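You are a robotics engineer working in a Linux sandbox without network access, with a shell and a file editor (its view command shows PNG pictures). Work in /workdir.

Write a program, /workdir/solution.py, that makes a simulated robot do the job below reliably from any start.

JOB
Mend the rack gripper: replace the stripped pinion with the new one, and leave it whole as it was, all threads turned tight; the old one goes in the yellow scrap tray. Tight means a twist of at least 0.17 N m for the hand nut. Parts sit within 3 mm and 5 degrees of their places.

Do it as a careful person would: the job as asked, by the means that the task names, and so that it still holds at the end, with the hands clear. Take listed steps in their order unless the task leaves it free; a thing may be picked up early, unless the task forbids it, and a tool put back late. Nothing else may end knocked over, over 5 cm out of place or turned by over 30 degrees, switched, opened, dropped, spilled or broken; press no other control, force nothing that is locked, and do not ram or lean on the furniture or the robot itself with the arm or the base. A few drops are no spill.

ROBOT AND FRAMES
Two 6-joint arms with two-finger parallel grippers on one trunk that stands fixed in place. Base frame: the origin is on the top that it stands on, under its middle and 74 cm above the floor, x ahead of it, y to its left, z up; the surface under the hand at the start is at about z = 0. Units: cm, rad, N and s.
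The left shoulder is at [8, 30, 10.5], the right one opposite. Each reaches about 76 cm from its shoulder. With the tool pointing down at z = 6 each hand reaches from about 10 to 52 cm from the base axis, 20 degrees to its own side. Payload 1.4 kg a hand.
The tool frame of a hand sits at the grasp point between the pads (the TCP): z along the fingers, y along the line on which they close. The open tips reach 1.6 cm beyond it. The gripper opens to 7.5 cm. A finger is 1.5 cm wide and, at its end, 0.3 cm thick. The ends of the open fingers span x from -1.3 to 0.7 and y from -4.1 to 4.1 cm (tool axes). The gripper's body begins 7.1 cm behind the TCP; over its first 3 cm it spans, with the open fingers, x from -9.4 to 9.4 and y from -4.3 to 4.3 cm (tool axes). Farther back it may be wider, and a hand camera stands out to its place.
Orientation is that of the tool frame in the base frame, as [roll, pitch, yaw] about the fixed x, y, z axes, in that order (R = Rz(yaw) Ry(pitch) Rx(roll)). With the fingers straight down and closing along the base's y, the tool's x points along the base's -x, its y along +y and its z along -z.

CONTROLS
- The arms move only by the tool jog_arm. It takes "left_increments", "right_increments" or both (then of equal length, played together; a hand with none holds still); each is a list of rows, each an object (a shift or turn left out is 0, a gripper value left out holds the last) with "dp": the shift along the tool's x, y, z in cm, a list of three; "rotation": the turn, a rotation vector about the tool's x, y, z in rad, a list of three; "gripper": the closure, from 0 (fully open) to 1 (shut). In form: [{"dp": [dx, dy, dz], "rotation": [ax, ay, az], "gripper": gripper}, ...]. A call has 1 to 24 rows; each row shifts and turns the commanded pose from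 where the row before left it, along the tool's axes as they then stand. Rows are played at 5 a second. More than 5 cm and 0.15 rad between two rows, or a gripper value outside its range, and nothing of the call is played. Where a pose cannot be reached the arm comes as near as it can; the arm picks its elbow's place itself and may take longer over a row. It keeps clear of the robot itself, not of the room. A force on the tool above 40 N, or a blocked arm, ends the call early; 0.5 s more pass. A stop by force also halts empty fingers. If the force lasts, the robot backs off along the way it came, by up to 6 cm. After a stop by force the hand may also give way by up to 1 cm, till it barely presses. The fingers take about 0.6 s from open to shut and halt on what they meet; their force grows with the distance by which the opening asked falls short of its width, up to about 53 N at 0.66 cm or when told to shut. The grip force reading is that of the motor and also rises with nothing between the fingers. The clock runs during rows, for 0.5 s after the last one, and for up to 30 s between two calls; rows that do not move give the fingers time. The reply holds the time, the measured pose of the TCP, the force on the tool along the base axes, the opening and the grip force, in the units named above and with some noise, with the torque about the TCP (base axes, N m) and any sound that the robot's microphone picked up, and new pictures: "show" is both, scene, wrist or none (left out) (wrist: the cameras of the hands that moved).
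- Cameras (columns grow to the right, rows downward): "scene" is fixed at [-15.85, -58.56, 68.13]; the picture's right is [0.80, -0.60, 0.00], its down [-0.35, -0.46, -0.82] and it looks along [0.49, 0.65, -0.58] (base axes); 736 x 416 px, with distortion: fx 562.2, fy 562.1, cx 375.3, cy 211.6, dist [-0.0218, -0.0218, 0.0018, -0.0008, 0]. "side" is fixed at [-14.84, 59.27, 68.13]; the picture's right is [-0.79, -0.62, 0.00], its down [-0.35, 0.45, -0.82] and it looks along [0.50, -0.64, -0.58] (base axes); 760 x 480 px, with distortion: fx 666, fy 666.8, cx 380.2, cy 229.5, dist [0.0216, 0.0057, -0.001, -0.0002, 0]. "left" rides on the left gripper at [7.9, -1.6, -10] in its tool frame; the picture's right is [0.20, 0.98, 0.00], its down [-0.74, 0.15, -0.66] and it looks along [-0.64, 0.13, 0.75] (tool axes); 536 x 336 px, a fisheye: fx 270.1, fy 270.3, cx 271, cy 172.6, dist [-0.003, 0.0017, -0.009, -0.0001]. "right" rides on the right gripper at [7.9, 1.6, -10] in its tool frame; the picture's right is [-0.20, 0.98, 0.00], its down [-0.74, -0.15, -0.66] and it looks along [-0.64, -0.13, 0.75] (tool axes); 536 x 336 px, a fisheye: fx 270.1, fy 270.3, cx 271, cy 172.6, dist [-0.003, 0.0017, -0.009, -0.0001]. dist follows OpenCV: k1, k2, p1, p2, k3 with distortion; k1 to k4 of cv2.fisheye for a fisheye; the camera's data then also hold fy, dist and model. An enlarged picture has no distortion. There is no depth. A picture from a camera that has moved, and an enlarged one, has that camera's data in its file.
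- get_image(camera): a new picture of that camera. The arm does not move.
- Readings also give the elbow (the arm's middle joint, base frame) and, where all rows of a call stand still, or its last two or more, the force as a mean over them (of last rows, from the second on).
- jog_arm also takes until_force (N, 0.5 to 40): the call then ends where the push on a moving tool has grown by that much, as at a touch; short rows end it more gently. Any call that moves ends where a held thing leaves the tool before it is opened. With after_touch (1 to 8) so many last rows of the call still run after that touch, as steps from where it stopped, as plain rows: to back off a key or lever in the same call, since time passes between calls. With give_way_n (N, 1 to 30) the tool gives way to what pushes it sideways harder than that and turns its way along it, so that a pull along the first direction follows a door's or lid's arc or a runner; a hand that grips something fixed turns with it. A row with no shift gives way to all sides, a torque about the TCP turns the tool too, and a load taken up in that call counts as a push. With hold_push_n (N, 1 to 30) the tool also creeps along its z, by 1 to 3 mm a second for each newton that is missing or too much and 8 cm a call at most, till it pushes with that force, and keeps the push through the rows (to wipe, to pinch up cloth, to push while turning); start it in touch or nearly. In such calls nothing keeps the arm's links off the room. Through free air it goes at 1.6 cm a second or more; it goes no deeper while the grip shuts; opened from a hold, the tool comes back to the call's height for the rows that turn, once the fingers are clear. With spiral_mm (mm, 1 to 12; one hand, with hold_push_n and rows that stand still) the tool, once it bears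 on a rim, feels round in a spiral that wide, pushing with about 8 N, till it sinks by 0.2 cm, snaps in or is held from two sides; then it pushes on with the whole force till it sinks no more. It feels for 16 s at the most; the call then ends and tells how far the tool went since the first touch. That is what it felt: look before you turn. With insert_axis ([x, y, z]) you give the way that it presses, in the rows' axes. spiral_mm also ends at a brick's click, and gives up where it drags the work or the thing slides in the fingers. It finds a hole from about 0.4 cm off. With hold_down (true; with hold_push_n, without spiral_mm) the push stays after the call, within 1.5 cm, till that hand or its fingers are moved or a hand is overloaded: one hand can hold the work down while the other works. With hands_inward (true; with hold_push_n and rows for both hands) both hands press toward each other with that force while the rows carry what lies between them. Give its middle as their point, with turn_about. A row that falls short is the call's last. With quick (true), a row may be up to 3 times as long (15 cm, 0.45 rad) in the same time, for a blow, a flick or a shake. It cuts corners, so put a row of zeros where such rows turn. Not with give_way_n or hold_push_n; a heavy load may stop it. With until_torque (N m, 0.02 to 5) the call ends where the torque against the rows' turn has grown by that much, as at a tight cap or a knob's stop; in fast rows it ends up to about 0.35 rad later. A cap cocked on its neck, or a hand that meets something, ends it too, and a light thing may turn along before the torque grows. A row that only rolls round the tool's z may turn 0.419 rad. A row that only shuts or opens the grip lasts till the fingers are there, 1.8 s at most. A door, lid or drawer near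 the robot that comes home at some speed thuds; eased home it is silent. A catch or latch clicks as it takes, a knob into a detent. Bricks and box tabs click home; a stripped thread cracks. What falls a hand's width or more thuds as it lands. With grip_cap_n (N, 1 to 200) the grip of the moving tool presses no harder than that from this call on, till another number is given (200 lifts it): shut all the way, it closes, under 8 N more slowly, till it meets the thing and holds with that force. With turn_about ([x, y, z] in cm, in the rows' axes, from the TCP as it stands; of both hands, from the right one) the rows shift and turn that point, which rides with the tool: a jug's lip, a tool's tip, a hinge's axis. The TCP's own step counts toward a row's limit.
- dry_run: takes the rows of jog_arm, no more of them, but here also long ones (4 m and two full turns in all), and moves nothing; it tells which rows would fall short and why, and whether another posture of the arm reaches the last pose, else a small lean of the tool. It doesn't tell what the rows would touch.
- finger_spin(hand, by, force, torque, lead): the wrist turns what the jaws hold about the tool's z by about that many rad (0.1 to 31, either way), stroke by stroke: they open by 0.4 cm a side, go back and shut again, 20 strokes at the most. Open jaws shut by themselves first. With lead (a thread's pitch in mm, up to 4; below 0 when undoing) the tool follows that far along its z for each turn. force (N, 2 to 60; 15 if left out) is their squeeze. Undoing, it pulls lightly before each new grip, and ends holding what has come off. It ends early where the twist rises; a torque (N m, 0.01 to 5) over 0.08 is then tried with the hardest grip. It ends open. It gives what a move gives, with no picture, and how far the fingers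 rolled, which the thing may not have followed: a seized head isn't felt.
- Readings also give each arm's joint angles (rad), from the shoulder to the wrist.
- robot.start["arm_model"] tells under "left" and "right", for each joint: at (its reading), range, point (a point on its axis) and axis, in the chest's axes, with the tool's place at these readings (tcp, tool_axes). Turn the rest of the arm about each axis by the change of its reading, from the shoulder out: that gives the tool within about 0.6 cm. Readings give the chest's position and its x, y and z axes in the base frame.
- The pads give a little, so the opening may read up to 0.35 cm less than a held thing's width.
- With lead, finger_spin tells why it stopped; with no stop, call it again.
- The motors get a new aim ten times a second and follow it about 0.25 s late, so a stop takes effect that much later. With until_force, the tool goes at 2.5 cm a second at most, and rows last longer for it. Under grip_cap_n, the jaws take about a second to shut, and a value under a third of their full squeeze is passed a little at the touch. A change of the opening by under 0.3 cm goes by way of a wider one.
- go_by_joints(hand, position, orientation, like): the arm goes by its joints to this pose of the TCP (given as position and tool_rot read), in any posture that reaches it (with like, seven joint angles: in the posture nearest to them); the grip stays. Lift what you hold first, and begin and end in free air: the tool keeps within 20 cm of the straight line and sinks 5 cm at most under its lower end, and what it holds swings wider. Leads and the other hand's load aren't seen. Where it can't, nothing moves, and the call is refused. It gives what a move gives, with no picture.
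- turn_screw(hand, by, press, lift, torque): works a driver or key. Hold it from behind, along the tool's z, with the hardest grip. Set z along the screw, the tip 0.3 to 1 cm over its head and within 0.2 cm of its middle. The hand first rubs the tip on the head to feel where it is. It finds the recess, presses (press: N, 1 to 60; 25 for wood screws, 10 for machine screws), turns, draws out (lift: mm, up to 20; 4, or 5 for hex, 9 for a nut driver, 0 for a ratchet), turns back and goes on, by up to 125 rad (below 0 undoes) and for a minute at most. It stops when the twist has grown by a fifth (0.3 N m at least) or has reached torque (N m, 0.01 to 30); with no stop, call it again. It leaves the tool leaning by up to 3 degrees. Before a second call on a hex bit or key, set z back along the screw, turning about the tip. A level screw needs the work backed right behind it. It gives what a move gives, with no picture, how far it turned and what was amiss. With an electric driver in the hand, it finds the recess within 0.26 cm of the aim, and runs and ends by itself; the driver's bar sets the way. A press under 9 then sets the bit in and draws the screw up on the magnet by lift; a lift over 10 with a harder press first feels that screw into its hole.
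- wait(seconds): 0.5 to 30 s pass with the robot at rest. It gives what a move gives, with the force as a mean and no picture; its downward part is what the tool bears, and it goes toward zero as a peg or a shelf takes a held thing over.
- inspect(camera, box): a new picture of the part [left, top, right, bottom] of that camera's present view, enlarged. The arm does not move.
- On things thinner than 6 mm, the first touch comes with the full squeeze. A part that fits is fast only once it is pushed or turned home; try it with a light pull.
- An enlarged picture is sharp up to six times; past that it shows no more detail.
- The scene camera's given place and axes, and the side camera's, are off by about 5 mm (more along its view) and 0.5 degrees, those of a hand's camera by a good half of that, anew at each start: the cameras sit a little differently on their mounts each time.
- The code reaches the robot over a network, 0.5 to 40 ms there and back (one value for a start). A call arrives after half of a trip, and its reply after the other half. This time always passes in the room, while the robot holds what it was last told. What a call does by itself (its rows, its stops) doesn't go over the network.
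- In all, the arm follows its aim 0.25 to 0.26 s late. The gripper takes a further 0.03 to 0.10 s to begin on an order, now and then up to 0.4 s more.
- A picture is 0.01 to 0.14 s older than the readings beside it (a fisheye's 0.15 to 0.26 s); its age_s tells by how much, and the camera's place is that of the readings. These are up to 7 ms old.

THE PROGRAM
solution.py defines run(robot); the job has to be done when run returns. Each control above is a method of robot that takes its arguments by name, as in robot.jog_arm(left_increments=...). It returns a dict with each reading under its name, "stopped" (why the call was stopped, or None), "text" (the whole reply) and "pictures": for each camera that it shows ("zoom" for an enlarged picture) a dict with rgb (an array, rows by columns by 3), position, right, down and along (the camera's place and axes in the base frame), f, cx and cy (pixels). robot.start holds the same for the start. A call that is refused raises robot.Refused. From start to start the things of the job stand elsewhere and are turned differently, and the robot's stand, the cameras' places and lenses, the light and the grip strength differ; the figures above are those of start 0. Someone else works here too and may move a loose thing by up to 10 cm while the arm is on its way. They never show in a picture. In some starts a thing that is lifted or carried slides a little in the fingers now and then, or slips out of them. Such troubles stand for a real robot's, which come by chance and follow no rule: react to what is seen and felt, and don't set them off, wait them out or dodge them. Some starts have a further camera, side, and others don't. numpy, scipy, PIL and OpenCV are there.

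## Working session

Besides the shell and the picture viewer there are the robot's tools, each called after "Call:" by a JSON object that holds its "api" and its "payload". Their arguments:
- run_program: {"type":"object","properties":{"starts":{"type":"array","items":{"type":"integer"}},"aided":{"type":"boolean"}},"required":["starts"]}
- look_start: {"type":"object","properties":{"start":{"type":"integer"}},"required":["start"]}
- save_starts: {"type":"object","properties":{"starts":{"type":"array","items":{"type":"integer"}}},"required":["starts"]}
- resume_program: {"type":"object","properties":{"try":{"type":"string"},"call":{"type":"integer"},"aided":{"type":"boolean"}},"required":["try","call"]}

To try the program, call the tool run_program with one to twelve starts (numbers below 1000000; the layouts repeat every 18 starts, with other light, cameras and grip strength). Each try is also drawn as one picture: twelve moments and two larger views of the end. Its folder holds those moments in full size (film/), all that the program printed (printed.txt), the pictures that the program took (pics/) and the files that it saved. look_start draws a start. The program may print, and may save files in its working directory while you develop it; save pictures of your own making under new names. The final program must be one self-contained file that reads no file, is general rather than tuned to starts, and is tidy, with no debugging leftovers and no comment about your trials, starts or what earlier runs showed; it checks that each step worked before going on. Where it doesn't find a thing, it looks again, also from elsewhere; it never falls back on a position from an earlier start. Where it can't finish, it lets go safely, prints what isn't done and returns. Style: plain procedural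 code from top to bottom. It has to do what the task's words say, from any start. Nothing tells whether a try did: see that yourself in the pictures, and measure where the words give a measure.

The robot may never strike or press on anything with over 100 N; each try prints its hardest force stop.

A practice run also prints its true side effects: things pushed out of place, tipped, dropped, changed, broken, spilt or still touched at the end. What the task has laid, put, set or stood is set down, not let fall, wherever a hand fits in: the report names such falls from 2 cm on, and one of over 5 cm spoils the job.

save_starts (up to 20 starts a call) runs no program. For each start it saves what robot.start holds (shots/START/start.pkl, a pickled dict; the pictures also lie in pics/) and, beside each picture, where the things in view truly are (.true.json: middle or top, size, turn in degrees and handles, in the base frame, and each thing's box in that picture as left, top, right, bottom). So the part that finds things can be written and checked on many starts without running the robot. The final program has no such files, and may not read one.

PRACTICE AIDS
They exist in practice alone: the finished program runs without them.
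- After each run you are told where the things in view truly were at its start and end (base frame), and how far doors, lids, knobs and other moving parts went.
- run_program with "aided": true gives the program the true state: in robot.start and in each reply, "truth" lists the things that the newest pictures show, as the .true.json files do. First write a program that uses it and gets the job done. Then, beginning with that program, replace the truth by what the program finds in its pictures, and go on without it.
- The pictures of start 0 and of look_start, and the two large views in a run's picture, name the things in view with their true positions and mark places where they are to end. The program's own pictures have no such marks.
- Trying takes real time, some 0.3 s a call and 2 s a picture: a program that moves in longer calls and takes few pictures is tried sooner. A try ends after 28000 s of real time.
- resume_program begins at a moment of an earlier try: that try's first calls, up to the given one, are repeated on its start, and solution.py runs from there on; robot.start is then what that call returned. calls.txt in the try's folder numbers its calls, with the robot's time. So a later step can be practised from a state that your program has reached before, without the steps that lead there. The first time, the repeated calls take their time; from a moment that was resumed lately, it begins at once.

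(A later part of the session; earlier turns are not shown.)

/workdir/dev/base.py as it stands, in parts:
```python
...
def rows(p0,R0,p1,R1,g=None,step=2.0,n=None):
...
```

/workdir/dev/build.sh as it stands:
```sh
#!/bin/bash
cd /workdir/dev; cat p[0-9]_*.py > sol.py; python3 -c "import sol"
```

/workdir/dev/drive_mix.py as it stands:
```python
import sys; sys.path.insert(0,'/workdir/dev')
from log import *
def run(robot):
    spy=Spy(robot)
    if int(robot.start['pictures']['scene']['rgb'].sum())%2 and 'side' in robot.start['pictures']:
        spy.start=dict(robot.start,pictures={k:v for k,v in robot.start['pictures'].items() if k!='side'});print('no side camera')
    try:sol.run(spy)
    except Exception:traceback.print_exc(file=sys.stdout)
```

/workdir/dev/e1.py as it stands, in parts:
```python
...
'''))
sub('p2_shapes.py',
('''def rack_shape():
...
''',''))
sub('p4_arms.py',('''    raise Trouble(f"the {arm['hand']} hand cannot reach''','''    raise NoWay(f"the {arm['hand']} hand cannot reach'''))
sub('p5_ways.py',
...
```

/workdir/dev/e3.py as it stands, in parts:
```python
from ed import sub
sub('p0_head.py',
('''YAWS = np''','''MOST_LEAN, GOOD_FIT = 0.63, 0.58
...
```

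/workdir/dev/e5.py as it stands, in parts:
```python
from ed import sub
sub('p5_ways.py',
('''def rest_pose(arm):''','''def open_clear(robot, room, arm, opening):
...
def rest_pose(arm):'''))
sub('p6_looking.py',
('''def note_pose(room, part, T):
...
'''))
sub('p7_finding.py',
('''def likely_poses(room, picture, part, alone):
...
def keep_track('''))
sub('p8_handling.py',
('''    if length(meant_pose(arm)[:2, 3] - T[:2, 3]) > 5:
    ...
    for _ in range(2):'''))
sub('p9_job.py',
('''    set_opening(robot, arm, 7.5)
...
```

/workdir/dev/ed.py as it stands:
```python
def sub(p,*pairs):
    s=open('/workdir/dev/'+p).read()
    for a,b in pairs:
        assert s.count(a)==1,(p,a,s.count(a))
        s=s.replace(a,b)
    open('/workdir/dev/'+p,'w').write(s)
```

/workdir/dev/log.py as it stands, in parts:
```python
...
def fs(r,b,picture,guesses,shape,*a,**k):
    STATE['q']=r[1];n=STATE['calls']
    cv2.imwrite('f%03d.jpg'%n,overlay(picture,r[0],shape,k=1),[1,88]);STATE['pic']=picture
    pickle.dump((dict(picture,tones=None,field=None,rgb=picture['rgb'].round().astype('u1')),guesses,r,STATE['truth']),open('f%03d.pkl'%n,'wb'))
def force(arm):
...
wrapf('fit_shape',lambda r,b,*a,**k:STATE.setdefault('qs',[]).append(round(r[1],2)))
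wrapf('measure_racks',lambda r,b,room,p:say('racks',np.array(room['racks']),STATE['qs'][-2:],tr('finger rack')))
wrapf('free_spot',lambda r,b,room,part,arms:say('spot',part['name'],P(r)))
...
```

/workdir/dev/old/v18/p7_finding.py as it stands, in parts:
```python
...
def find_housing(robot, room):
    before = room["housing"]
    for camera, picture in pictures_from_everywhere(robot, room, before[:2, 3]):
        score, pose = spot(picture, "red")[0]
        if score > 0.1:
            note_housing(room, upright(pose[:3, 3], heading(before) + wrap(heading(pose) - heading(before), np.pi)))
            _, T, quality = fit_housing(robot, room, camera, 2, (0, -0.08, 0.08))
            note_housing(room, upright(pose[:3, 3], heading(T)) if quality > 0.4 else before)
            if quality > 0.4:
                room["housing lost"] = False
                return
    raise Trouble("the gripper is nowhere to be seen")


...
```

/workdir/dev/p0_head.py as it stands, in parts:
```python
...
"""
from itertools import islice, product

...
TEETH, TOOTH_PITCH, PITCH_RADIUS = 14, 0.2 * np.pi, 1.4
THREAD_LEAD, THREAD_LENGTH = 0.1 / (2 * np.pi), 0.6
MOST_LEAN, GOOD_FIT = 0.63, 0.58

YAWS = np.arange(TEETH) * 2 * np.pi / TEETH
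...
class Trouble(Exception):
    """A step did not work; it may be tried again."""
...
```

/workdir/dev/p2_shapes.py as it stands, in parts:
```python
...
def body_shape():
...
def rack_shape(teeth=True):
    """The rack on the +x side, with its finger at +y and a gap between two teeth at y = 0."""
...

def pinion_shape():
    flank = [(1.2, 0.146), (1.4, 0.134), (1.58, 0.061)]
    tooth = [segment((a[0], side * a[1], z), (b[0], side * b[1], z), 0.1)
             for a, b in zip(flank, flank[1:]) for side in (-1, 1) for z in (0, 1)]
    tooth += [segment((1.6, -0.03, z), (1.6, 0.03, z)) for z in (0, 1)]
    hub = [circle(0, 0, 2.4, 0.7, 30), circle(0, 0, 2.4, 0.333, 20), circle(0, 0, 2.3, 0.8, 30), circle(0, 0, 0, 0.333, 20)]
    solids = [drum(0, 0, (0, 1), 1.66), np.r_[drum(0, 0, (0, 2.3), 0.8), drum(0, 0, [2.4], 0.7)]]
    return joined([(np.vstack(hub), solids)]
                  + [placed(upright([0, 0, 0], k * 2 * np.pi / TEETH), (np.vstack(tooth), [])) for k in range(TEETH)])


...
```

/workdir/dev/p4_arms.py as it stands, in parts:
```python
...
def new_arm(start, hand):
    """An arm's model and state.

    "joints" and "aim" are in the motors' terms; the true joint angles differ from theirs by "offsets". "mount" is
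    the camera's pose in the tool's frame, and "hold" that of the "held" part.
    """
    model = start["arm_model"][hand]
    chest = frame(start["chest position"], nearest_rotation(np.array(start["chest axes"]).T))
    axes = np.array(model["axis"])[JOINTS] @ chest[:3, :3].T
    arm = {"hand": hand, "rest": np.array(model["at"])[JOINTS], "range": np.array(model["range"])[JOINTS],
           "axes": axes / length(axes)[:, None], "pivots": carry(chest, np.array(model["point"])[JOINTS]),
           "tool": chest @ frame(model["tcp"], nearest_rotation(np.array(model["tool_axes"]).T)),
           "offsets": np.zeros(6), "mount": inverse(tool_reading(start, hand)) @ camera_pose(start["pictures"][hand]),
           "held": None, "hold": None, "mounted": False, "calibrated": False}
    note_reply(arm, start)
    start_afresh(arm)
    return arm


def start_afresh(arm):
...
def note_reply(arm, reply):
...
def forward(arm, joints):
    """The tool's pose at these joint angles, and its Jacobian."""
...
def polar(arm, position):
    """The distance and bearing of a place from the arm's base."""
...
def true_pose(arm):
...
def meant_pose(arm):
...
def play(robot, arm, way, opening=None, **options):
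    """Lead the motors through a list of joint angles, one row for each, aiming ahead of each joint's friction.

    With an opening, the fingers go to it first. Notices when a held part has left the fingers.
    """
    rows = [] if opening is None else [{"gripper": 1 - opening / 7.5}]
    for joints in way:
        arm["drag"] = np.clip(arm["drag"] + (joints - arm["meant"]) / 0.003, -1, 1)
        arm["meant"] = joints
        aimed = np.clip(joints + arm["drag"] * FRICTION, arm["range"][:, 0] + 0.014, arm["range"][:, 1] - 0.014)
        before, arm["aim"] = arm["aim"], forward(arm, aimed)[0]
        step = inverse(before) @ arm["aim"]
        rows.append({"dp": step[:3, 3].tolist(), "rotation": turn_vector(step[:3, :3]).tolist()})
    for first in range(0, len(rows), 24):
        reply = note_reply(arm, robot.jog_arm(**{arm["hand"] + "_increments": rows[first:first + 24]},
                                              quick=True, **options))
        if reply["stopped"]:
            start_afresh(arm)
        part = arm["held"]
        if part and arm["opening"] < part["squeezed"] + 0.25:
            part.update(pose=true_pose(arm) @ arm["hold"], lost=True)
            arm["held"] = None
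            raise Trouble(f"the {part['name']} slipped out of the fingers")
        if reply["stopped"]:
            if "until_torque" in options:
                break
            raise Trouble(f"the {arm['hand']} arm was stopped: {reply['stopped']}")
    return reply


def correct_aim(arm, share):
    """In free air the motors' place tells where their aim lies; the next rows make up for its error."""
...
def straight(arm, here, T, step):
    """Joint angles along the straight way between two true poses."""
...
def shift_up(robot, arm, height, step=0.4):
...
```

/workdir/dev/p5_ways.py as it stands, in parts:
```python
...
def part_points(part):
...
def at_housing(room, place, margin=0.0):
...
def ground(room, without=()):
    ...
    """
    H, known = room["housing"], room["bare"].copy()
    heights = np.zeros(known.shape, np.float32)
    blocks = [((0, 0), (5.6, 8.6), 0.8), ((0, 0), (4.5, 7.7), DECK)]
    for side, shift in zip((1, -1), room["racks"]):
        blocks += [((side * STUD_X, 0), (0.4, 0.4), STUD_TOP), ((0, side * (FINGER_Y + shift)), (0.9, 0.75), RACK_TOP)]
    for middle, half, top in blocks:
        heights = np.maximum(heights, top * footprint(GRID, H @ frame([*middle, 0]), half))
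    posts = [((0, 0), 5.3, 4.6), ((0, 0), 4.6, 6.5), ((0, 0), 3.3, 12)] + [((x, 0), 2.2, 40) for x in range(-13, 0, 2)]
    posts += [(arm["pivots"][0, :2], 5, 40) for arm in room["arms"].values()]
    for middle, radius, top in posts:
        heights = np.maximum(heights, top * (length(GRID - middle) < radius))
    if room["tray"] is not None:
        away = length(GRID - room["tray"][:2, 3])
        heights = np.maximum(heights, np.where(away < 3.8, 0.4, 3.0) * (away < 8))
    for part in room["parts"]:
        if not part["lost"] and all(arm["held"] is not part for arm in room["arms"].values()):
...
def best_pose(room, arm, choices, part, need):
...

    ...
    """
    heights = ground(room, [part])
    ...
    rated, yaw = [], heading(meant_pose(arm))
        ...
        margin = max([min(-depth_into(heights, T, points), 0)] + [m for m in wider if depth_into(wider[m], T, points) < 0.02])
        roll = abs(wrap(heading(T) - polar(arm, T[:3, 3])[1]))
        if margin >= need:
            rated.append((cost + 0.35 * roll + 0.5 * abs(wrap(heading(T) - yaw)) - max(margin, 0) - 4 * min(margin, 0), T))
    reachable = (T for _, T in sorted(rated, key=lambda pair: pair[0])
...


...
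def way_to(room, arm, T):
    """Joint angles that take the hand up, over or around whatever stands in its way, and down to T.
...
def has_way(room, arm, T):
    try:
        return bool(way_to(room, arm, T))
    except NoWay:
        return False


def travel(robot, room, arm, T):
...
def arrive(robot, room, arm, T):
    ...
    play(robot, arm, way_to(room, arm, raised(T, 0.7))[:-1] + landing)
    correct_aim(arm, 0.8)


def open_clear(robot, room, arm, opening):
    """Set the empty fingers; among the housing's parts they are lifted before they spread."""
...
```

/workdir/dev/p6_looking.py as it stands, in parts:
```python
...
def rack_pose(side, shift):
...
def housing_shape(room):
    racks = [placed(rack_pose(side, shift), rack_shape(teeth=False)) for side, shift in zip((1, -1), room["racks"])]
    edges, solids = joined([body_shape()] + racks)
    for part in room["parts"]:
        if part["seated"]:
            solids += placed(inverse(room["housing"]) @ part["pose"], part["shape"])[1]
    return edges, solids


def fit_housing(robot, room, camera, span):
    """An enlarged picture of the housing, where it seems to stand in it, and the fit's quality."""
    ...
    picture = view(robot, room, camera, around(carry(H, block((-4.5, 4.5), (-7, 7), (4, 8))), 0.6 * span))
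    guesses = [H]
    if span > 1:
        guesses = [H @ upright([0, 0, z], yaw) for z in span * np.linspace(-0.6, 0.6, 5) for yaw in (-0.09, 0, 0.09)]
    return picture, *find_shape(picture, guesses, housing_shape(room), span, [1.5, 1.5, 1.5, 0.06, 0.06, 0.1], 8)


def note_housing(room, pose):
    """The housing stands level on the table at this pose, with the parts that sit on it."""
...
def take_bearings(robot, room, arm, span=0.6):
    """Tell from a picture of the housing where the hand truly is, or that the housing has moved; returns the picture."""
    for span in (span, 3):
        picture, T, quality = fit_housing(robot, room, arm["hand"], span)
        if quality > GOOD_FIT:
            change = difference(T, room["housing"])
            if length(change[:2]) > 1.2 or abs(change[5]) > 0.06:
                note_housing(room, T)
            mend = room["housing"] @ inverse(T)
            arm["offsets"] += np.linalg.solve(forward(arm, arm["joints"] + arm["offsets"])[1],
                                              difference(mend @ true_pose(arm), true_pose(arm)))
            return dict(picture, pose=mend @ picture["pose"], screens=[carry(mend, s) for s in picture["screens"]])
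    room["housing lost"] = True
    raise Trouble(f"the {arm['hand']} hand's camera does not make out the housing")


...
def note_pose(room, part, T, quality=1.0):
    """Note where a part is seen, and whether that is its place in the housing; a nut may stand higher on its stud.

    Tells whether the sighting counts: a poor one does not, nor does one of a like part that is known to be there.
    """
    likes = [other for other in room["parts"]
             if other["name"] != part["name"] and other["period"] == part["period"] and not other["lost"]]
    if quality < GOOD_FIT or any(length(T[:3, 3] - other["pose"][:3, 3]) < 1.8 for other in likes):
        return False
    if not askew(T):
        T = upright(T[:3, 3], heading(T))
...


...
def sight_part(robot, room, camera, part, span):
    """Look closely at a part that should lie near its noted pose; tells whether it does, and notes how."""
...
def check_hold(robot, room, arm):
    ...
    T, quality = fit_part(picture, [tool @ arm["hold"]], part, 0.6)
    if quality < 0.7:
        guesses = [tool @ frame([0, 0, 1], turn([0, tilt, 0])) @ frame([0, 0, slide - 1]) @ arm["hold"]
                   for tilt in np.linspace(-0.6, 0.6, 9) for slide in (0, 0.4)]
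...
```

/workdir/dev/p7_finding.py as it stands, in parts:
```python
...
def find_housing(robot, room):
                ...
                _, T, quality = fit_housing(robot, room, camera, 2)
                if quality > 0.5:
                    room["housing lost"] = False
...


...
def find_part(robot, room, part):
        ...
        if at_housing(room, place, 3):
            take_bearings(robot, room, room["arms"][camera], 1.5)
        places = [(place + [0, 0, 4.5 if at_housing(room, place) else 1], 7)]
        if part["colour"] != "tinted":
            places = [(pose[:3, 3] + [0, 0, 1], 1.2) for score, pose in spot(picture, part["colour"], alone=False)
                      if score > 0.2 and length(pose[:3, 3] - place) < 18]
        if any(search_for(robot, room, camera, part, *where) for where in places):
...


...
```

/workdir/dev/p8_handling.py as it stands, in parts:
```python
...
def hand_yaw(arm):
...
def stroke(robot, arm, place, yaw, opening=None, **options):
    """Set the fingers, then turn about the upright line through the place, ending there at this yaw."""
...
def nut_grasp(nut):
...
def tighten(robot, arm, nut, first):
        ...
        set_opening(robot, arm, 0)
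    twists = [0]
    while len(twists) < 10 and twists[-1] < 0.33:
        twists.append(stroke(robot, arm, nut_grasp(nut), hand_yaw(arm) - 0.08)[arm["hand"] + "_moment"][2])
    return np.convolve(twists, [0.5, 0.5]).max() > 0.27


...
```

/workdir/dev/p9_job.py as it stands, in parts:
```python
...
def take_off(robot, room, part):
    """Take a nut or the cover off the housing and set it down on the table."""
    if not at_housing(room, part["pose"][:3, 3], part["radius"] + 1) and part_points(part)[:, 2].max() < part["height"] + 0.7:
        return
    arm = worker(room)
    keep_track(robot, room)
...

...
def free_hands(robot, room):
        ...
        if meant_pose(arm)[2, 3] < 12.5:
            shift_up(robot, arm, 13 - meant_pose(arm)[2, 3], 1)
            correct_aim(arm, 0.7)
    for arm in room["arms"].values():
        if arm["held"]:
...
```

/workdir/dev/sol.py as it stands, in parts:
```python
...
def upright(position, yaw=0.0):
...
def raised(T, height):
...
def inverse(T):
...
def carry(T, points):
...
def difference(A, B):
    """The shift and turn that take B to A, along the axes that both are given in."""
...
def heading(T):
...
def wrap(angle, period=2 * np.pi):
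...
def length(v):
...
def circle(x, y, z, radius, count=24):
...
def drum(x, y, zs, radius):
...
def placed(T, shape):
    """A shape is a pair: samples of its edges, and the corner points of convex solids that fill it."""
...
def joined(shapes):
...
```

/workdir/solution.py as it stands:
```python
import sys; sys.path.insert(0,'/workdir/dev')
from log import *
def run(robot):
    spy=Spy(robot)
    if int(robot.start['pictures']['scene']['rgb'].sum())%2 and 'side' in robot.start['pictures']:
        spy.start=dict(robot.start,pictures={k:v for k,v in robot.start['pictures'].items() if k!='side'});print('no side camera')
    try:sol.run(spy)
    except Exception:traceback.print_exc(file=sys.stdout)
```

```bash
cd /workdir/dev; mkdir -p old/v20; cp p*.py old/v20/; python3 - <<'E'
from ed import sub
sub('p0_head.py',
('MOST_LEAN, GOOD_FIT = 0.63, 0.58','MOST_LEAN, GOOD_FIT = 0.63, 0.45'),
('from itertools import islice, product','from contextlib import suppress\nfrom itertools import islice, product'))
sub('p2_shapes.py',
('''def pinion_shape():
''','''def hub_shape():
    edges = [circle(0, 0, 2.4, 0.7, 30), circle(0, 0, 2.4, 0.333, 20), circle(0, 0, 2.3, 0.8, 30), circle(0, 0, 0, 0.333, 20)]
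    return np.vstack(edges), [drum(0, 0, (0, 1), 1.66), np.r_[drum(0, 0, (0, 2.3), 0.8), drum(0, 0, [2.4], 0.7)]]


def pinion_shape():
'''),
('''    hub = [circle(0, 0, 2.4, 0.7, 30), circle(0, 0, 2.4, 0.333, 20), circle(0, 0, 2.3, 0.8, 30), circle(0, 0, 0, 0.333, 20)]
    solids = [drum(0, 0, (0, 1), 1.66), np.r_[drum(0, 0, (0, 2.3), 0.8), drum(0, 0, [2.4], 0.7)]]
    return joined([(np.vstack(hub), solids)]
                  + [placed(upright([0, 0, 0], k * 2 * np.pi / TEETH), (np.vstack(tooth), [])) for k in range(TEETH)])
''','''    return joined([hub_shape()] + [placed(upright([0, 0, 0], yaw), (np.vstack(tooth), [])) for yaw in YAWS])
'''))
sub('p4_arms.py',
('''"held": None, "hold": None, "mounted": False, "calibrated": False}''','''"held": None, "hold": None, "refused": [], "mounted": False, "calibrated": False}'''),
('''    the camera's pose in the tool's frame, and "hold" that of the "held" part.
''','''    the camera's pose in the tool's frame, and "hold" that of the "held" part. The arm fell short of the "refused" poses.
'''),
('''    for first in range(0, len(rows), 24):
        reply = note_reply(arm, robot.jog_arm(**{arm["hand"] + "_increments": rows[first:first + 24]},
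                                              quick=True, **options))
        if reply["stopped"]:
            start_afresh(arm)
''','''    for first in range(0, len(rows), 24):
        try:
            reply = robot.jog_arm(**{arm["hand"] + "_increments": rows[first:first + 24]}, quick=True, **options)
        except robot.Refused:
            start_afresh(arm)
            raise
        note_reply(arm, reply)
        short = "out of reach" in reply["text"]
        if short:
            arm["refused"].append(meant_pose(arm))
        if short or reply["stopped"]:
            start_afresh(arm)
'''),
('''        if reply["stopped"]:
            if "until_torque" in options:
                break
            raise Trouble(f"the {arm['hand']} arm was stopped: {reply['stopped']}")
''','''        if reply["stopped"] and "until_torque" in options:
            break
        if reply["stopped"] or (short and way):
            raise Trouble(f"the {arm['hand']} arm did not get there: {reply['stopped'] or 'out of reach'}")
'''))
sub('p5_ways.py',
('''        roll = abs(wrap(heading(T) - polar(arm, T[:3, 3])[1]))
''','''        roll = abs(wrap(heading(T) - polar(arm, T[:3, 3])[1]))
        cost += 3 * sum(length(difference(T, pose) / [4, 4, 12, 0.25, 0.25, 0.25]) < 1 for pose in arm["refused"])
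'''),
('''    try:
        return bool(way_to(room, arm, T))
    except NoWay:
        return False
''','''    """Tells whether the hand can get to T, and rise from there."""
    with suppress(NoWay):
        return bool(way_to(room, arm, T) and straight(arm, T, raised(T, 13 - T[2, 3]), 2))
    return False
'''),
('((0, 0), 3.3, 12)]','((0, 0), 3.8, 13)]'))
sub('p6_looking.py',
('''    racks = [placed(rack_pose(side, shift), rack_shape(teeth=False)) for side, shift in zip((1, -1), room["racks"])]
    edges, solids = joined([body_shape()] + racks)
    for part in room["parts"]:
        if part["seated"]:
            solids += placed(inverse(room["housing"]) @ part["pose"], part["shape"])[1]
    return edges, solids
''','''    """The body, the racks' fingers and the parts that are known to sit in their places."""
    racks = [placed(rack_pose(side, shift), rack_shape(teeth=False)) for side, shift in zip((1, -1), room["racks"])]
    parts = [placed(inverse(room["housing"]) @ part["pose"], hub_shape() if 0 < part["period"] < 1 else part["shape"])
             for part in room["parts"] if part["seated"] and not part["lost"]]
    return joined([body_shape()] + racks + parts)
'''),
('''    guesses = [H]
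    if span > 1:
''','''    arm, guesses = room["arms"].get(camera), [H]
    if arm and arm["held"]:
        picture["screens"] += placed(true_pose(arm) @ arm["hold"], arm["held"]["shape"])[1]
    if span > 1:
'''),
('''    for span in (span, 3):
        picture, T, quality = fit_housing(robot, room, arm["hand"], span)
        if quality > GOOD_FIT:
            change = difference(T, room["housing"])
            if length(change[:2]) > 1.2 or abs(change[5]) > 0.06:
                note_housing(room, T)
            mend = room["housing"] @ inverse(T)
            arm["offsets"] += np.linalg.solve(forward(arm, arm["joints"] + arm["offsets"])[1],
                                              difference(mend @ true_pose(arm), true_pose(arm)))
            return dict(picture, pose=mend @ picture["pose"], screens=[carry(mend, s) for s in picture["screens"]])
    room["housing lost"] = True
    raise Trouble(f"the {arm['hand']} hand's camera does not make out the housing")
''','''    fits = [fit_housing(robot, room, arm["hand"], span)]
    if fits[0][2] < 0.55:
        fits.append(fit_housing(robot, room, arm["hand"], 3))
    picture, T, quality = max(fits, key=lambda fit: fit[2])
    if quality < GOOD_FIT:
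        room["housing lost"] = True
        raise Trouble(f"the {arm['hand']} hand's camera does not make out the housing")
    change = difference(T, room["housing"])
    if length(change[:2]) > 2 or abs(change[5]) > 0.08:
        note_housing(room, T)
    mend = room["housing"] @ inverse(T)
    arm["offsets"] += np.linalg.solve(forward(arm, arm["joints"] + arm["offsets"])[1],
                                      difference(mend @ true_pose(arm), true_pose(arm)))
    return dict(picture, pose=mend @ picture["pose"], screens=[carry(mend, s) for s in picture["screens"]])
'''),
('''    Tells whether the sighting counts: a poor one does not, nor does one of a like part that is known to be there.
''','''    Tells whether the sighting counts: a poor one does not, nor one in mid-air, nor one of a like part known to be there.
'''),
('''    if quality < GOOD_FIT or any(length(T[:3, 3] - other["pose"][:3, 3]) < 1.8 for other in likes):
        return False
''','''    grounded = -3.5 < carry(T, part["outline"])[:, 2].min() < (10.5 if at_housing(room, T[:3, 3], 2) else 3.5)
    if quality < GOOD_FIT or not grounded or any(length(T[:3, 3] - other["pose"][:3, 3]) < 1.8 for other in likes):
        return False
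'''),
('    if quality < 0.7:\n','    if quality < 0.62:\n'))
sub('p7_finding.py',
('if quality > 0.5:','if quality > 0.4:'),
('''            take_bearings(robot, room, room["arms"][camera], 1.5)
''','''            take_bearings(robot, room, room["arms"][camera], 1.5)
            trial = dict(part, pose=room["housing"] @ part["place"])
            if sight_part(robot, room, camera, trial, 1) and note_pose(room, part, trial["pose"]):
                return
'''))
sub('p8_handling.py',
('''    correct_aim(arm, 0.8)
    take_bearings(robot, room, arm)
    part["lost"] = not''','''    correct_aim(arm, 0.8)
    part["lost"] = True
    take_bearings(robot, room, arm)
    part["lost"] = not'''),
('''    twists = [0]
    while len(twists) < 10 and twists[-1] < 0.33:
        twists.append(stroke(robot, arm, nut_grasp(nut), hand_yaw(arm) - 0.08)[arm["hand"] + "_moment"][2])
    return np.convolve(twists, [0.5, 0.5]).max() > 0.27
''','''    twists, tight = [0], False
    while len(twists) < 10 and not tight:
        twists.append(stroke(robot, arm, nut_grasp(nut), hand_yaw(arm) - 0.08)[arm["hand"] + "_moment"][2])
        tight = twists[-1] > 0.33 or min(twists[-2:]) > 0.28
    play(robot, arm, [arm["joints"]])
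    return tight
'''))
sub('p9_job.py',
('''    if not at_housing(room, part["pose"][:3, 3], part["radius"] + 1) and part_points(part)[:, 2].max() < part["height"] + 0.7:
        return
''',''),
('''            shift_up(robot, arm, 13 - meant_pose(arm)[2, 3], 1)
            correct_aim(arm, 0.7)
''','''            with suppress(NoWay):
                shift_up(robot, arm, 13 - meant_pose(arm)[2, 3], 1)
                correct_aim(arm, 0.7)
'''))
sub('log.py',
("guesses,r,STATE['truth']),open('f%03d.pkl'%n,'wb'))","guesses,r,STATE['truth']),open('f%03d.pkl'%n,'wb'));pickle.dump((shape,a,k),open('s%03d.pkl'%n,'wb'))"),
("STATE['qs'][-2:]","np.array(STATE['qs'][-2:])"))
E
bash build.sh; cd ..; for f in runs/020_*/log.txt; do grep -B4 'tighten' $f | grep -o -e 'Mz[-0-9.]* o[0-9.]* g[0-9.]*' -e 'tighten.*' | awk '{printf "%s ", ($1=="tighten"? $2"|" : substr($1,3))} END{print ""}'; done
```

```text
-0.09 -0.01 0.39 False| 
0.04 0.07 0.02 0.07 False| 0.28 0.25 0.3 0.36 True| 0.18 0.16 0.27 0.34 True| 
0.04 0.05 0.05 0.07 False| -0.27 -0.03 0.25 0.45 True| -0.04 0.29 0.3 0.4 True| 

-0.23 -0.03 0.34 False| -0.17 0.38 False| -0.19 0.37 False| -0.23 0.32 0.6 True| 0.23 0.26 0.3 0.37 True| 
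-0.24 -0.05 0.24 0.4 True| -0.32 -0.01 0.32 0.35 True| 
0.25 0.35 True| -0.26 0.24 0.29 0.37 True| 
-0.23 -0.04 0.24 0.38 True| -0.04 0.27 0.24 0.41 True| 
-0.06 0.28 0.29 0.41 True| 0.3 0.3 0.21 0.2 True| 
0.16 0.26 0.21 0.33 False| -0.35 0.29 0.38 True| 0.29 0.26 0.28 0.36 True| 
-0.26 0.25 0.26 0.39 True| 0.22 0.22 0.27 0.42 True| 
0.28 0.36 True| -0.24 0.28 0.34 True| 
```

```bash
cd /workdir/dev; python3 - <<'E'
from ed import sub
sub('p8_handling.py',('''    play(robot, arm, [arm["joints"]])
''','''    play(robot, arm, [0.7 * arm["joints"] + 0.3 * arm["meant"]])
'''))
E
bash build.sh; cp drive_mix.py ../solution.py; cat ../summ.py
```

```text
import json,glob,pickle,sys
for s in map(int,sys.argv[1:]):
    T={}
    for c in ['scene','side','left','right']:
        try: d=json.load(open(f'shots/{s}/pics/000_{c}.true.json'))
        except: continue
        for t in d['things']:
            T[t['name']]=t
    d=pickle.load(open(f'shots/{s}/start.pkl','rb'))
    g=lambda n:(tuple(T[n]['centre'][:2]),T[n]['yaw']) if n in T else None
    print(s,'side' in d['pictures'],'H',g('gripper housing'),'P',g('new pinion'),'T',g('scrap tray'),'L',g('leaflet'),'hands',d['left_position'],d['right_position'], d['pictures']['scene']['position'])
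```

Call:
{"api": "run_program", "payload": {"starts": [18,21,22,23,27,29,30,31,32,33,35,36], "aided": true}}

```text
start 18: the program ran to its end; ended at 642 s after 320 calls; force stops 0; side effects: none; picture: runs/021_start18/film.png
truly, at the start (base frame, cm): finger rack middle [29.7, 6.8, 7.0], turned -90.0 degrees; finger rack middle [28.3, 3.2, 7.0], turned 90.0 degrees; new pinion middle [31.1, 22.9, 1.2], turned -179.0 degrees; gear cover middle [29.0, 5.0, 5.6], turned -90.0 degrees; hand nut middle [25.7, 5.0, 6.6], turned -90.0 degrees; hand nut middle [32.3, 5.0, 6.6], turned -90.0 degrees; stripped pinion middle [29.0, 5.0, 5.3], turned -90.0 degrees; yellow scrap tray top [40.2, -21.9, 0.4], turned -51.0 degrees; scrap tray middle [40.2, -21.9, 1.5], turned -51.0 degrees; leaflet middle [49.6, 12.3, 13.3], turned -92.0 degrees; gripper housing middle [29.0, 5.0, 3.6], turned -90.0 degrees; parts bin middle [62.0, -47.0, 6.3], turned -94.0 degrees; steel parts dish middle [63.0, 55.0, 2.1], turned -90.0 degrees
truly, at the end (base frame, cm): finger rack middle [29.7, 6.8, 7.0], turned -90.0 degrees; finger rack middle [28.3, 3.1, 7.0], turned 90.0 degrees; new pinion middle [29.0, 5.0, 5.3], turned -139.0 degrees; gear cover middle [29.1, 5.0, 5.6], turned -90.0 degrees; hand nut middle [25.7, 5.0, 6.6], turned -111.0 degrees; hand nut middle [32.3, 5.0, 6.6], turned -110.0 degrees; stripped pinion middle [39.9, -21.9, 1.6], turned -88.0 degrees; yellow scrap tray top [40.2, -21.9, 0.4], turned -51.0 degrees; scrap tray middle [40.2, -21.9, 1.5], turned -51.0 degrees; gripper housing middle [29.0, 5.0, 3.6], turned -90.0 degrees; leaflet middle [49.6, 12.3, 13.3], turned -92.0 degrees; parts bin middle [62.0, -47.0, 6.3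], turned -94.0 degrees
Done.

start 21: the program ran to its end; ended at 714 s after 359 calls; force stops 0; side effects: none; picture: runs/021_start21/film.png
truly, at the start (base frame, cm): finger rack middle [24.7, 1.8, 7.0], turned -90.0 degrees; finger rack middle [23.3, -1.8, 7.0], turned 90.0 degrees; new pinion middle [0.7, 19.0, 1.2], turned 170.0 degrees; gear cover middle [24.0, 0.0, 5.6], turned -90.0 degrees; hand nut middle [20.7, 0.0, 6.6], turned -90.0 degrees; hand nut middle [27.3, 0.0, 6.6], turned -90.0 degrees; stripped pinion middle [24.0, 0.0, 5.3], turned -90.0 degrees; yellow scrap tray top [18.4, -20.3, 0.4], turned -79.0 degrees; scrap tray middle [18.4, -20.3, 1.5], turned -79.0 degrees; leaflet middle [46.1, -11.8, 13.3], turned -90.0 degrees; steel parts dish middle [58.0, 50.0, 2.1], turned -90.0 degrees; gripper housing middle [24.0, 0.0, 3.6], turned -90.0 degrees; parts bin middle [57.0, -52.0, 6.3], turned -94.0 degrees
truly, at the end (base frame, cm): finger rack middle [24.7, 1.9, 7.0], turned -90.0 degrees; finger rack middle [23.3, -1.8, 7.0], turned 90.0 degrees; new pinion middle [24.0, 0.0, 5.3], turned 144.0 degrees; gear cover middle [23.9, 0.0, 5.6], turned -89.0 degrees; hand nut middle [20.7, 0.0, 6.6], turned -81.0 degrees; hand nut middle [27.3, 0.0, 6.6], turned -130.0 degrees; stripped pinion middle [18.8, -20.5, 1.6], turned -115.0 degrees; yellow scrap tray top [18.3, -20.3, 0.4], turned -79.0 degrees; scrap tray middle [18.3, -20.3, 1.5], turned -79.0 degrees; leaflet middle [46.1, -11.8, 13.3], turned -90.0 degrees; gripper housing middle [24.0, 0.0, 3.6], turned -90.0 degrees; steel parts dish middle [58.0, 50.0, 2.1], turned -90.0 degrees; parts bin middle [57.0, -52.0, 6.3], turned -94.0 degrees
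no side camera
Done.

start 22: the program ran to its end; ended at 681 s after 347 calls; force stops 0; side effects: none; picture: runs/021_start22/film.png
truly, at the start (base frame, cm): finger rack middle [29.7, 6.8, 7.0], turned -90.0 degrees; finger rack middle [28.3, 3.2, 7.0], turned 90.0 degrees; new pinion middle [33.2, 19.6, 1.2], turned -124.0 degrees; gear cover middle [29.0, 5.0, 5.6], turned -90.0 degrees; hand nut middle [25.7, 5.0, 6.6], turned -90.0 degrees; hand nut middle [32.3, 5.0, 6.6], turned -90.0 degrees; stripped pinion middle [29.0, 5.0, 5.3], turned -90.0 degrees; yellow scrap tray top [21.6, -21.1, 0.4], turned -100.0 degrees; scrap tray middle [21.6, -21.1, 1.5], turned -100.0 degrees; gripper housing middle [29.0, 5.0, 3.6], turned -90.0 degrees; parts bin middle [62.0, -47.0, 6.3], turned -94.0 degrees; leaflet middle [55.9, -0.2, 13.3], turned -96.0 degrees; steel parts dish middle [63.0, 55.0, 2.1], turned -90.0 degrees
truly, at the end (base frame, cm): finger rack middle [29.7, 7.0, 7.0], turned -90.0 degrees; finger rack middle [28.3, 3.2, 7.0], turned 90.0 degrees; new pinion middle [29.0, 5.0, 5.3], turned -87.0 degrees; gear cover middle [29.1, 5.0, 5.6], turned -89.0 degrees; hand nut middle [25.7, 5.0, 6.6], turned -110.0 degrees; hand nut middle [32.3, 5.0, 6.6], turned -59.0 degrees; stripped pinion middle [21.9, -21.6, 1.6], turned -91.0 degrees; yellow scrap tray top [21.6, -21.1, 0.4], turned -100.0 degrees; scrap tray middle [21.6, -21.1, 1.5], turned -100.0 degrees; gripper housing middle [29.0, 5.0, 3.6], turned -90.0 degrees; parts bin middle [62.0, -47.0, 6.3], turned -94.0 degrees; leaflet middle [55.9, -0.2, 13.3], turned -96.0 degrees
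Done.

start 23: the program ran to its end; ended at 716 s after 370 calls; force stops 0; side effects: none; picture: runs/021_start23/film.png
truly, at the start (base frame, cm): finger rack middle [24.7, -3.2, 7.0], turned -90.0 degrees; finger rack middle [23.3, -6.8, 7.0], turned 90.0 degrees; new pinion middle [14.3, 14.0, 1.2], turned 67.0 degrees; gear cover middle [24.0, -5.0, 5.6], turned -90.0 degrees; hand nut middle [20.7, -5.0, 6.6], turned -90.0 degrees; hand nut middle [27.3, -5.0, 6.6], turned -90.0 degrees; stripped pinion middle [24.0, -5.0, 5.3], turned -90.0 degrees; yellow scrap tray top [23.6, -35.0, 0.4], turned -120.0 degrees; scrap tray middle [23.6, -35.0, 1.5], turned -120.0 degrees; steel parts dish middle [58.0, 45.0, 2.1], turned -90.0 degrees; leaflet middle [57.2, -5.3, 13.3], turned -92.0 degrees; gripper housing middle [24.0, -5.0, 3.6], turned -90.0 degrees; parts bin middle [57.0, -57.0, 6.3], turned -94.0 degrees
truly, at the end (base frame, cm): finger rack middle [24.7, -3.4, 7.0], turned -90.0 degrees; finger rack middle [23.3, -6.8, 7.0], turned 90.0 degrees; new pinion middle [24.1, -5.0, 5.3], turned 85.0 degrees; gear cover middle [24.1, -5.1, 5.6], turned -90.0 degrees; hand nut middle [20.7, -5.0, 6.6], turned -45.0 degrees; hand nut middle [27.3, -5.0, 6.6], turned 50.0 degrees; stripped pinion middle [24.0, -35.1, 1.6], turned -92.0 degrees; yellow scrap tray top [23.6, -35.0, 0.4], turned -120.0 degrees; scrap tray middle [23.6, -35.0, 1.5], turned -120.0 degrees; gripper housing middle [24.0, -5.0, 3.6], turned -90.0 degrees; steel parts dish middle [58.0, 45.0, 2.1], turned -90.0 degrees; leaflet middle [57.2, -5.3, 13.3], turned -92.0 degrees; parts bin middle [57.0, -57.0, 6.3], turned -94.0 degrees
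no side camera
Trouble: the cover slipped out of the fingers
Trouble: the fingers have no proper hold of the near nut
Done.

start 27: the program ran to its end; ended at 630 s after 317 calls; force stops 0; side effects: none; picture: runs/021_start27/film.png
truly, at the start (base frame, cm): finger rack middle [29.7, -13.2, 7.0], turned -90.0 degrees; finger rack middle [28.3, -16.8, 7.0], turned 90.0 degrees; new pinion middle [17.3, 0.5, 1.2], turned 137.0 degrees; gear cover middle [29.0, -15.0, 5.6], turned -90.0 degrees; hand nut middle [25.7, -15.0, 6.6], turned -90.0 degrees; hand nut middle [32.3, -15.0, 6.6], turned -90.0 degrees; stripped pinion middle [29.0, -15.0, 5.3], turned -90.0 degrees; yellow scrap tray top [17.5, -39.6, 0.4], turned -103.0 degrees; leaflet middle [55.5, -16.8, 13.3], turned -84.0 degrees; gripper housing middle [29.0, -15.0, 3.6], turned -90.0 degrees; steel parts dish middle [63.0, 35.0, 2.1], turned -90.0 degrees; scrap tray middle [17.5, -39.6, 1.5], turned -103.0 degrees; parts bin middle [62.0, -67.0, 6.3], turned -94.0 degrees
truly, at the end (base frame, cm): finger rack middle [29.7, -13.3, 7.0], turned -90.0 degrees; finger rack middle [28.3, -16.8, 7.0], turned 90.0 degrees; new pinion middle [29.0, -15.0, 5.3], turned 86.0 degrees; gear cover middle [29.1, -15.0, 5.6], turned -88.0 degrees; hand nut middle [25.7, -15.0, 6.6], turned -72.0 degrees; hand nut middle [32.3, -15.0, 6.6], turned 101.0 degrees; stripped pinion middle [17.8, -39.9, 1.6], turned -89.0 degrees; yellow scrap tray top [17.5, -39.6, 0.4], turned -103.0 degrees; scrap tray middle [17.5, -39.6, 1.5], turned -103.0 degrees; gripper housing middle [29.0, -15.0, 3.6], turned -90.0 degrees; leaflet middle [55.5, -16.8, 13.3], turned -84.0 degrees;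 steel parts dish middle [63.0, 35.0, 2.1], turned -90.0 degrees
Done.

start 29: the program ran to its end; ended at 678 s after 341 calls; force stops 0; side effects: none; picture: runs/021_start29/film.png
truly, at the start (base frame, cm): finger rack middle [29.7, 11.8, 7.0], turned -90.0 degrees; finger rack middle [28.3, 8.2, 7.0], turned 90.0 degrees; new pinion middle [28.7, -4.9, 1.2], turned -47.0 degrees; gear cover middle [29.0, 10.0, 5.6], turned -90.0 degrees; hand nut middle [25.7, 10.0, 6.6], turned -90.0 degrees; hand nut middle [32.3, 10.0, 6.6], turned -90.0 degrees; stripped pinion middle [29.0, 10.0, 5.3], turned -90.0 degrees; yellow scrap tray top [32.1, -17.1, 0.4], turned -56.0 degrees; leaflet middle [51.1, 23.1, 13.3], turned -97.0 degrees; scrap tray middle [32.1, -17.1, 1.5], turned -56.0 degrees; gripper housing middle [29.0, 10.0, 3.6], turned -90.0 degrees; parts bin middle [62.0, -42.0, 6.3], turned -94.0 degrees; steel parts dish middle [63.0, 60.0, 2.1], turned -90.0 degrees
truly, at the end (base frame, cm): finger rack middle [29.7, 11.9, 7.0], turned -90.0 degrees; finger rack middle [28.3, 8.2, 7.0], turned 90.0 degrees; new pinion middle [29.0, 10.0, 5.3], turned 14.0 degrees; gear cover middle [28.9, 10.0, 5.6], turned -89.0 degrees; hand nut middle [25.7, 10.0, 6.6], turned -111.0 degrees; hand nut middle [32.3, 10.0, 6.6], turned -135.0 degrees; stripped pinion middle [31.8, -16.7, 1.6], turned -141.0 degrees; yellow scrap tray top [32.2, -17.1, 0.4], turned -56.0 degrees; scrap tray middle [32.2, -17.1, 1.5], turned -56.0 degrees; gripper housing middle [29.0, 10.0, 3.6], turned -90.0 degrees; leaflet middle [51.1, 23.1, 13.3], turned -97.0 degrees; parts bin middle [62.0, -42.0, 6.3], turned -94.0 degrees
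Done.

start 30: the program ran to its end; ended at 657 s after 326 calls; force stops 0; side effects: none; picture: runs/021_start30/film.png
truly, at the start (base frame, cm): finger rack middle [29.7, 6.8, 7.0], turned -90.0 degrees; finger rack middle [28.3, 3.2, 7.0], turned 90.0 degrees; new pinion middle [39.1, 16.2, 1.2], turned 125.0 degrees; gear cover middle [29.0, 5.0, 5.6], turned -90.0 degrees; hand nut middle [25.7, 5.0, 6.6], turned -90.0 degrees; hand nut middle [32.3, 5.0, 6.6], turned -90.0 degrees; stripped pinion middle [29.0, 5.0, 5.3], turned -90.0 degrees; yellow scrap tray top [26.2, -14.4, 0.4], turned -65.0 degrees; scrap tray middle [26.2, -14.4, 1.5], turned -65.0 degrees; leaflet middle [57.4, 13.3, 13.3], turned -79.0 degrees; gripper housing middle [29.0, 5.0, 3.6], turned -90.0 degrees; parts bin middle [62.0, -47.0, 6.3], turned -94.0 degrees; steel parts dish middle [63.0, 55.0, 2.1], turned -90.0 degrees
truly, at the end (base frame, cm): finger rack middle [29.7, 6.9, 7.0], turned -90.0 degrees; finger rack middle [28.3, 3.2, 7.0], turned 90.0 degrees; new pinion middle [29.0, 5.0, 5.3], turned -163.0 degrees; gear cover middle [29.0, 5.0, 5.6], turned -89.0 degrees; hand nut middle [25.7, 5.0, 6.6], turned 59.0 degrees; hand nut middle [32.3, 5.0, 6.6], turned -122.0 degrees; stripped pinion middle [27.4, -15.2, 1.6], turned -89.0 degrees; yellow scrap tray top [26.2, -14.4, 0.4], turned -65.0 degrees; scrap tray middle [26.2, -14.4, 1.5], turned -65.0 degrees; gripper housing middle [29.0, 5.0, 3.6], turned -90.0 degrees; leaflet middle [57.4, 13.3, 13.3], turned -79.0 degrees; parts bin middle [62.0, -47.0, 6.3], turned -94.0 degrees
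no side camera
Done.

start 31: the program ran to its end; ended at 674 s after 338 calls; force stops 0; side effects: none; picture: runs/021_start31/film.png
truly, at the start (base frame, cm): finger rack middle [29.7, 6.8, 7.0], turned -90.0 degrees; finger rack middle [28.3, 3.2, 7.0], turned 90.0 degrees; new pinion middle [29.1, 23.7, 1.2], turned -11.0 degrees; gear cover middle [29.0, 5.0, 5.6], turned -90.0 degrees; hand nut middle [25.7, 5.0, 6.6], turned -90.0 degrees; hand nut middle [32.3, 5.0, 6.6], turned -90.0 degrees; stripped pinion middle [29.0, 5.0, 5.3], turned -90.0 degrees; yellow scrap tray top [18.9, -17.3, 0.4], turned -75.0 degrees; scrap tray middle [18.9, -17.3, 1.5], turned -75.0 degrees; gripper housing middle [29.0, 5.0, 3.6], turned -90.0 degrees; parts bin middle [62.0, -47.0, 6.3], turned -94.0 degrees; leaflet middle [62.6, -2.1, 13.3], turned -88.0 degrees; steel parts dish middle [63.0, 55.0, 2.1], turned -90.0 degrees
truly, at the end (base frame, cm): finger rack middle [29.7, 6.9, 7.0], turned -90.0 degrees; finger rack middle [28.3, 3.2, 7.0], turned 90.0 degrees; new pinion middle [29.0, 5.1, 5.3], turned 16.0 degrees; gear cover middle [29.1, 5.0, 5.6], turned -89.0 degrees; hand nut middle [25.7, 5.0, 6.6], turned 5.0 degrees; hand nut middle [32.3, 5.0, 6.6], turned 29.0 degrees; stripped pinion middle [19.9, -17.4, 1.6], turned -93.0 degrees; yellow scrap tray top [18.9, -17.3, 0.4], turned -75.0 degrees; scrap tray middle [18.9, -17.3, 1.5], turned -75.0 degrees; gripper housing middle [29.0, 5.0, 3.6], turned -90.0 degrees; parts bin middle [62.0, -47.0, 6.3], turned -94.0 degrees
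no side camera
Done.

start 32: the program ran to its end; ended at 693 s after 350 calls; force stops 0; side effects: none; picture: runs/021_start32/film.png
truly, at the start (base frame, cm): finger rack middle [29.7, 11.8, 7.0], turned -90.0 degrees; finger rack middle [28.3, 8.2, 7.0], turned 90.0 degrees; new pinion middle [13.8, 10.0, 1.2], turned 110.0 degrees; gear cover middle [29.0, 10.0, 5.6], turned -90.0 degrees; hand nut middle [25.7, 10.0, 6.6], turned -90.0 degrees; hand nut middle [32.3, 10.0, 6.6], turned -90.0 degrees; stripped pinion middle [29.0, 10.0, 5.3], turned -90.0 degrees; yellow scrap tray top [24.0, -15.8, 0.4], turned -126.0 degrees; leaflet middle [48.2, 15.8, 13.3], turned -84.0 degrees; gripper housing middle [29.0, 10.0, 3.6], turned -90.0 degrees; scrap tray middle [24.0, -15.8, 1.5], turned -126.0 degrees; parts bin middle [62.0, -42.0, 6.3], turned -94.0 degrees
truly, at the end (base frame, cm): finger rack middle [29.8, 12.0, 7.0], turned -90.0 degrees; finger rack middle [28.3, 8.2, 7.0], turned 90.0 degrees; new pinion middle [29.0, 10.1, 5.3], turned 146.0 degrees; gear cover middle [29.0, 10.0, 5.6], turned -89.0 degrees; hand nut middle [25.7, 10.0, 6.6], turned -63.0 degrees; hand nut middle [32.3, 10.0, 6.6], turned -151.0 degrees; stripped pinion middle [23.5, -15.5, 1.6], turned -115.0 degrees; yellow scrap tray top [24.0, -15.8, 0.4], turned -126.0 degrees; scrap tray middle [24.0, -15.8, 1.5], turned -126.0 degrees; gripper housing middle [29.0, 10.0, 3.6], turned -90.0 degrees; leaflet middle [48.2, 15.8, 13.3], turned -84.0 degrees; parts bin middle [62.0, -42.0, 6.3], turned -94.0 degrees
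Trouble: the left hand's camera does not make out the housing
Done.

start 33: the program ran to its end; ended at 669 s after 342 calls; force stops 0; side effects: none; picture: runs/021_start33/film.png
truly, at the start (base frame, cm): finger rack middle [24.7, 6.8, 7.0], turned -90.0 degrees; finger rack middle [23.3, 3.2, 7.0], turned 90.0 degrees; new pinion middle [10.5, 3.8, 1.2], turned -121.0 degrees; gear cover middle [24.0, 5.0, 5.6], turned -90.0 degrees; hand nut middle [20.7, 5.0, 6.6], turned -90.0 degrees; hand nut middle [27.3, 5.0, 6.6], turned -90.0 degrees; stripped pinion middle [24.0, 5.0, 5.3], turned -90.0 degrees; yellow scrap tray top [15.7, -12.6, 0.4], turned -64.0 degrees; leaflet middle [50.2, 14.3, 13.3], turned -99.0 degrees; parts bin middle [57.0, -47.0, 6.3], turned -94.0 degrees; gripper housing middle [24.0, 5.0, 3.6], turned -90.0 degrees; scrap tray middle [15.7, -12.6, 1.5], turned -64.0 degrees; steel parts dish middle [58.0, 55.0, 2.1], turned -90.0 degrees
truly, at the end (base frame, cm): finger rack middle [24.7, 6.9, 7.0], turned -90.0 degrees; finger rack middle [23.3, 3.2, 7.0], turned 90.0 degrees; new pinion middle [24.0, 5.0, 5.3], turned -88.0 degrees; gear cover middle [24.1, 5.0, 5.6], turned -89.0 degrees; hand nut middle [20.7, 5.0, 6.6], turned 65.0 degrees; hand nut middle [27.3, 5.0, 6.6], turned 104.0 degrees; stripped pinion middle [16.6, -12.6, 1.6], turned -86.0 degrees; yellow scrap tray top [15.7, -12.6, 0.4], turned -64.0 degrees; scrap tray middle [15.7, -12.6, 1.5], turned -64.0 degrees; gripper housing middle [24.0, 5.0, 3.6], turned -90.0 degrees; leaflet middle [50.2, 14.3, 13.3], turned -99.0 degrees; parts bin middle [57.0, -47.0, 6.3], turned -94.0 degrees; steel parts dish middle [58.0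, 55.0, 2.1], turned -90.0 degrees
Done.

start 35: the program ran to its end; ended at 701 s after 353 calls; force stops 0; side effects: none; picture: runs/021_start35/film.png
truly, at the start (base frame, cm): finger rack middle [24.7, 11.8, 7.0], turned -90.0 degrees; finger rack middle [23.3, 8.2, 7.0], turned 90.0 degrees; new pinion middle [8.9, 0.6, 1.2], turned -100.0 degrees; gear cover middle [24.0, 10.0, 5.6], turned -90.0 degrees; hand nut middle [20.7, 10.0, 6.6], turned -90.0 degrees; hand nut middle [27.3, 10.0, 6.6], turned -90.0 degrees; stripped pinion middle [24.0, 10.0, 5.3], turned -90.0 degrees; yellow scrap tray top [20.9, -12.0, 0.4], turned -125.0 degrees; parts bin middle [57.0, -42.0, 6.3], turned -94.0 degrees; gripper housing middle [24.0, 10.0, 3.6], turned -90.0 degrees; scrap tray middle [20.9, -12.0, 1.5], turned -125.0 degrees; leaflet middle [51.2, 1.6, 13.3], turned -75.0 degrees; steel parts dish middle [58.0, 60.0, 2.1], turned -90.0 degrees
truly, at the end (base frame, cm): finger rack middle [24.7, 12.0, 7.0], turned -90.0 degrees; finger rack middle [23.3, 8.3, 7.0], turned 90.0 degrees; new pinion middle [24.0, 10.1, 5.3], turned -166.0 degrees; gear cover middle [24.0, 10.1, 5.6], turned -90.0 degrees; hand nut middle [20.7, 10.1, 6.6], turned 111.0 degrees; hand nut middle [27.3, 10.0, 6.6], turned 81.0 degrees; stripped pinion middle [21.1, -11.9, 1.6], turned -115.0 degrees; yellow scrap tray top [20.9, -12.0, 0.4], turned -125.0 degrees; gripper housing middle [24.0, 10.0, 3.6], turned -90.0 degrees; scrap tray middle [20.9, -12.0, 1.5], turned -125.0 degrees; parts bin middle [57.0, -42.0, 6.3], turned -94.0 degrees; leaflet middle [51.2, 1.6, 13.3], turned -75.0 degrees
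Trouble: the left arm did not get there: out of reach
Done.

start 36: the program ran to its end; ended at 702 s after 362 calls; force stops 0; side effects: none; picture: runs/021_start36/film.png
truly, at the start (base frame, cm): finger rack middle [29.7, 6.8, 7.0], turned -90.0 degrees; finger rack middle [28.3, 3.2, 7.0], turned 90.0 degrees; new pinion middle [31.1, 22.9, 1.2], turned -179.0 degrees; gear cover middle [29.0, 5.0, 5.6], turned -90.0 degrees; hand nut middle [25.7, 5.0, 6.6], turned -90.0 degrees; hand nut middle [32.3, 5.0, 6.6], turned -90.0 degrees; stripped pinion middle [29.0, 5.0, 5.3], turned -90.0 degrees; yellow scrap tray top [40.2, -21.9, 0.4], turned -51.0 degrees; scrap tray middle [40.2, -21.9, 1.5], turned -51.0 degrees; leaflet middle [49.6, 12.3, 13.3], turned -92.0 degrees; gripper housing middle [29.0, 5.0, 3.6], turned -90.0 degrees; parts bin middle [62.0, -47.0, 6.3], turned -94.0 degrees; steel parts dish middle [63.0, 55.0, 2.1], turned -90.0 degrees
truly, at the end (base frame, cm): finger rack middle [29.7, 6.8, 7.0], turned -90.0 degrees; finger rack middle [28.3, 3.1, 7.0], turned 90.0 degrees; new pinion middle [29.0, 4.9, 5.3], turned -142.0 degrees; gear cover middle [29.1, 5.0, 5.6], turned -90.0 degrees; hand nut middle [25.7, 4.9, 6.6], turned -108.0 degrees; hand nut middle [32.3, 4.9, 6.6], turned -128.0 degrees; stripped pinion middle [40.4, -22.0, 1.6], turned -90.0 degrees; yellow scrap tray top [40.2, -21.9, 0.4], turned -51.0 degrees; scrap tray middle [40.2, -21.9, 1.5], turned -51.0 degrees; gripper housing middle [29.0, 4.9, 3.6], turned -90.0 degrees; leaflet middle [49.6, 12.3, 13.3], turned -92.0 degrees; parts bin middle [62.0, -47.0, 6.3], turned -94.0 degrees
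Done.
```

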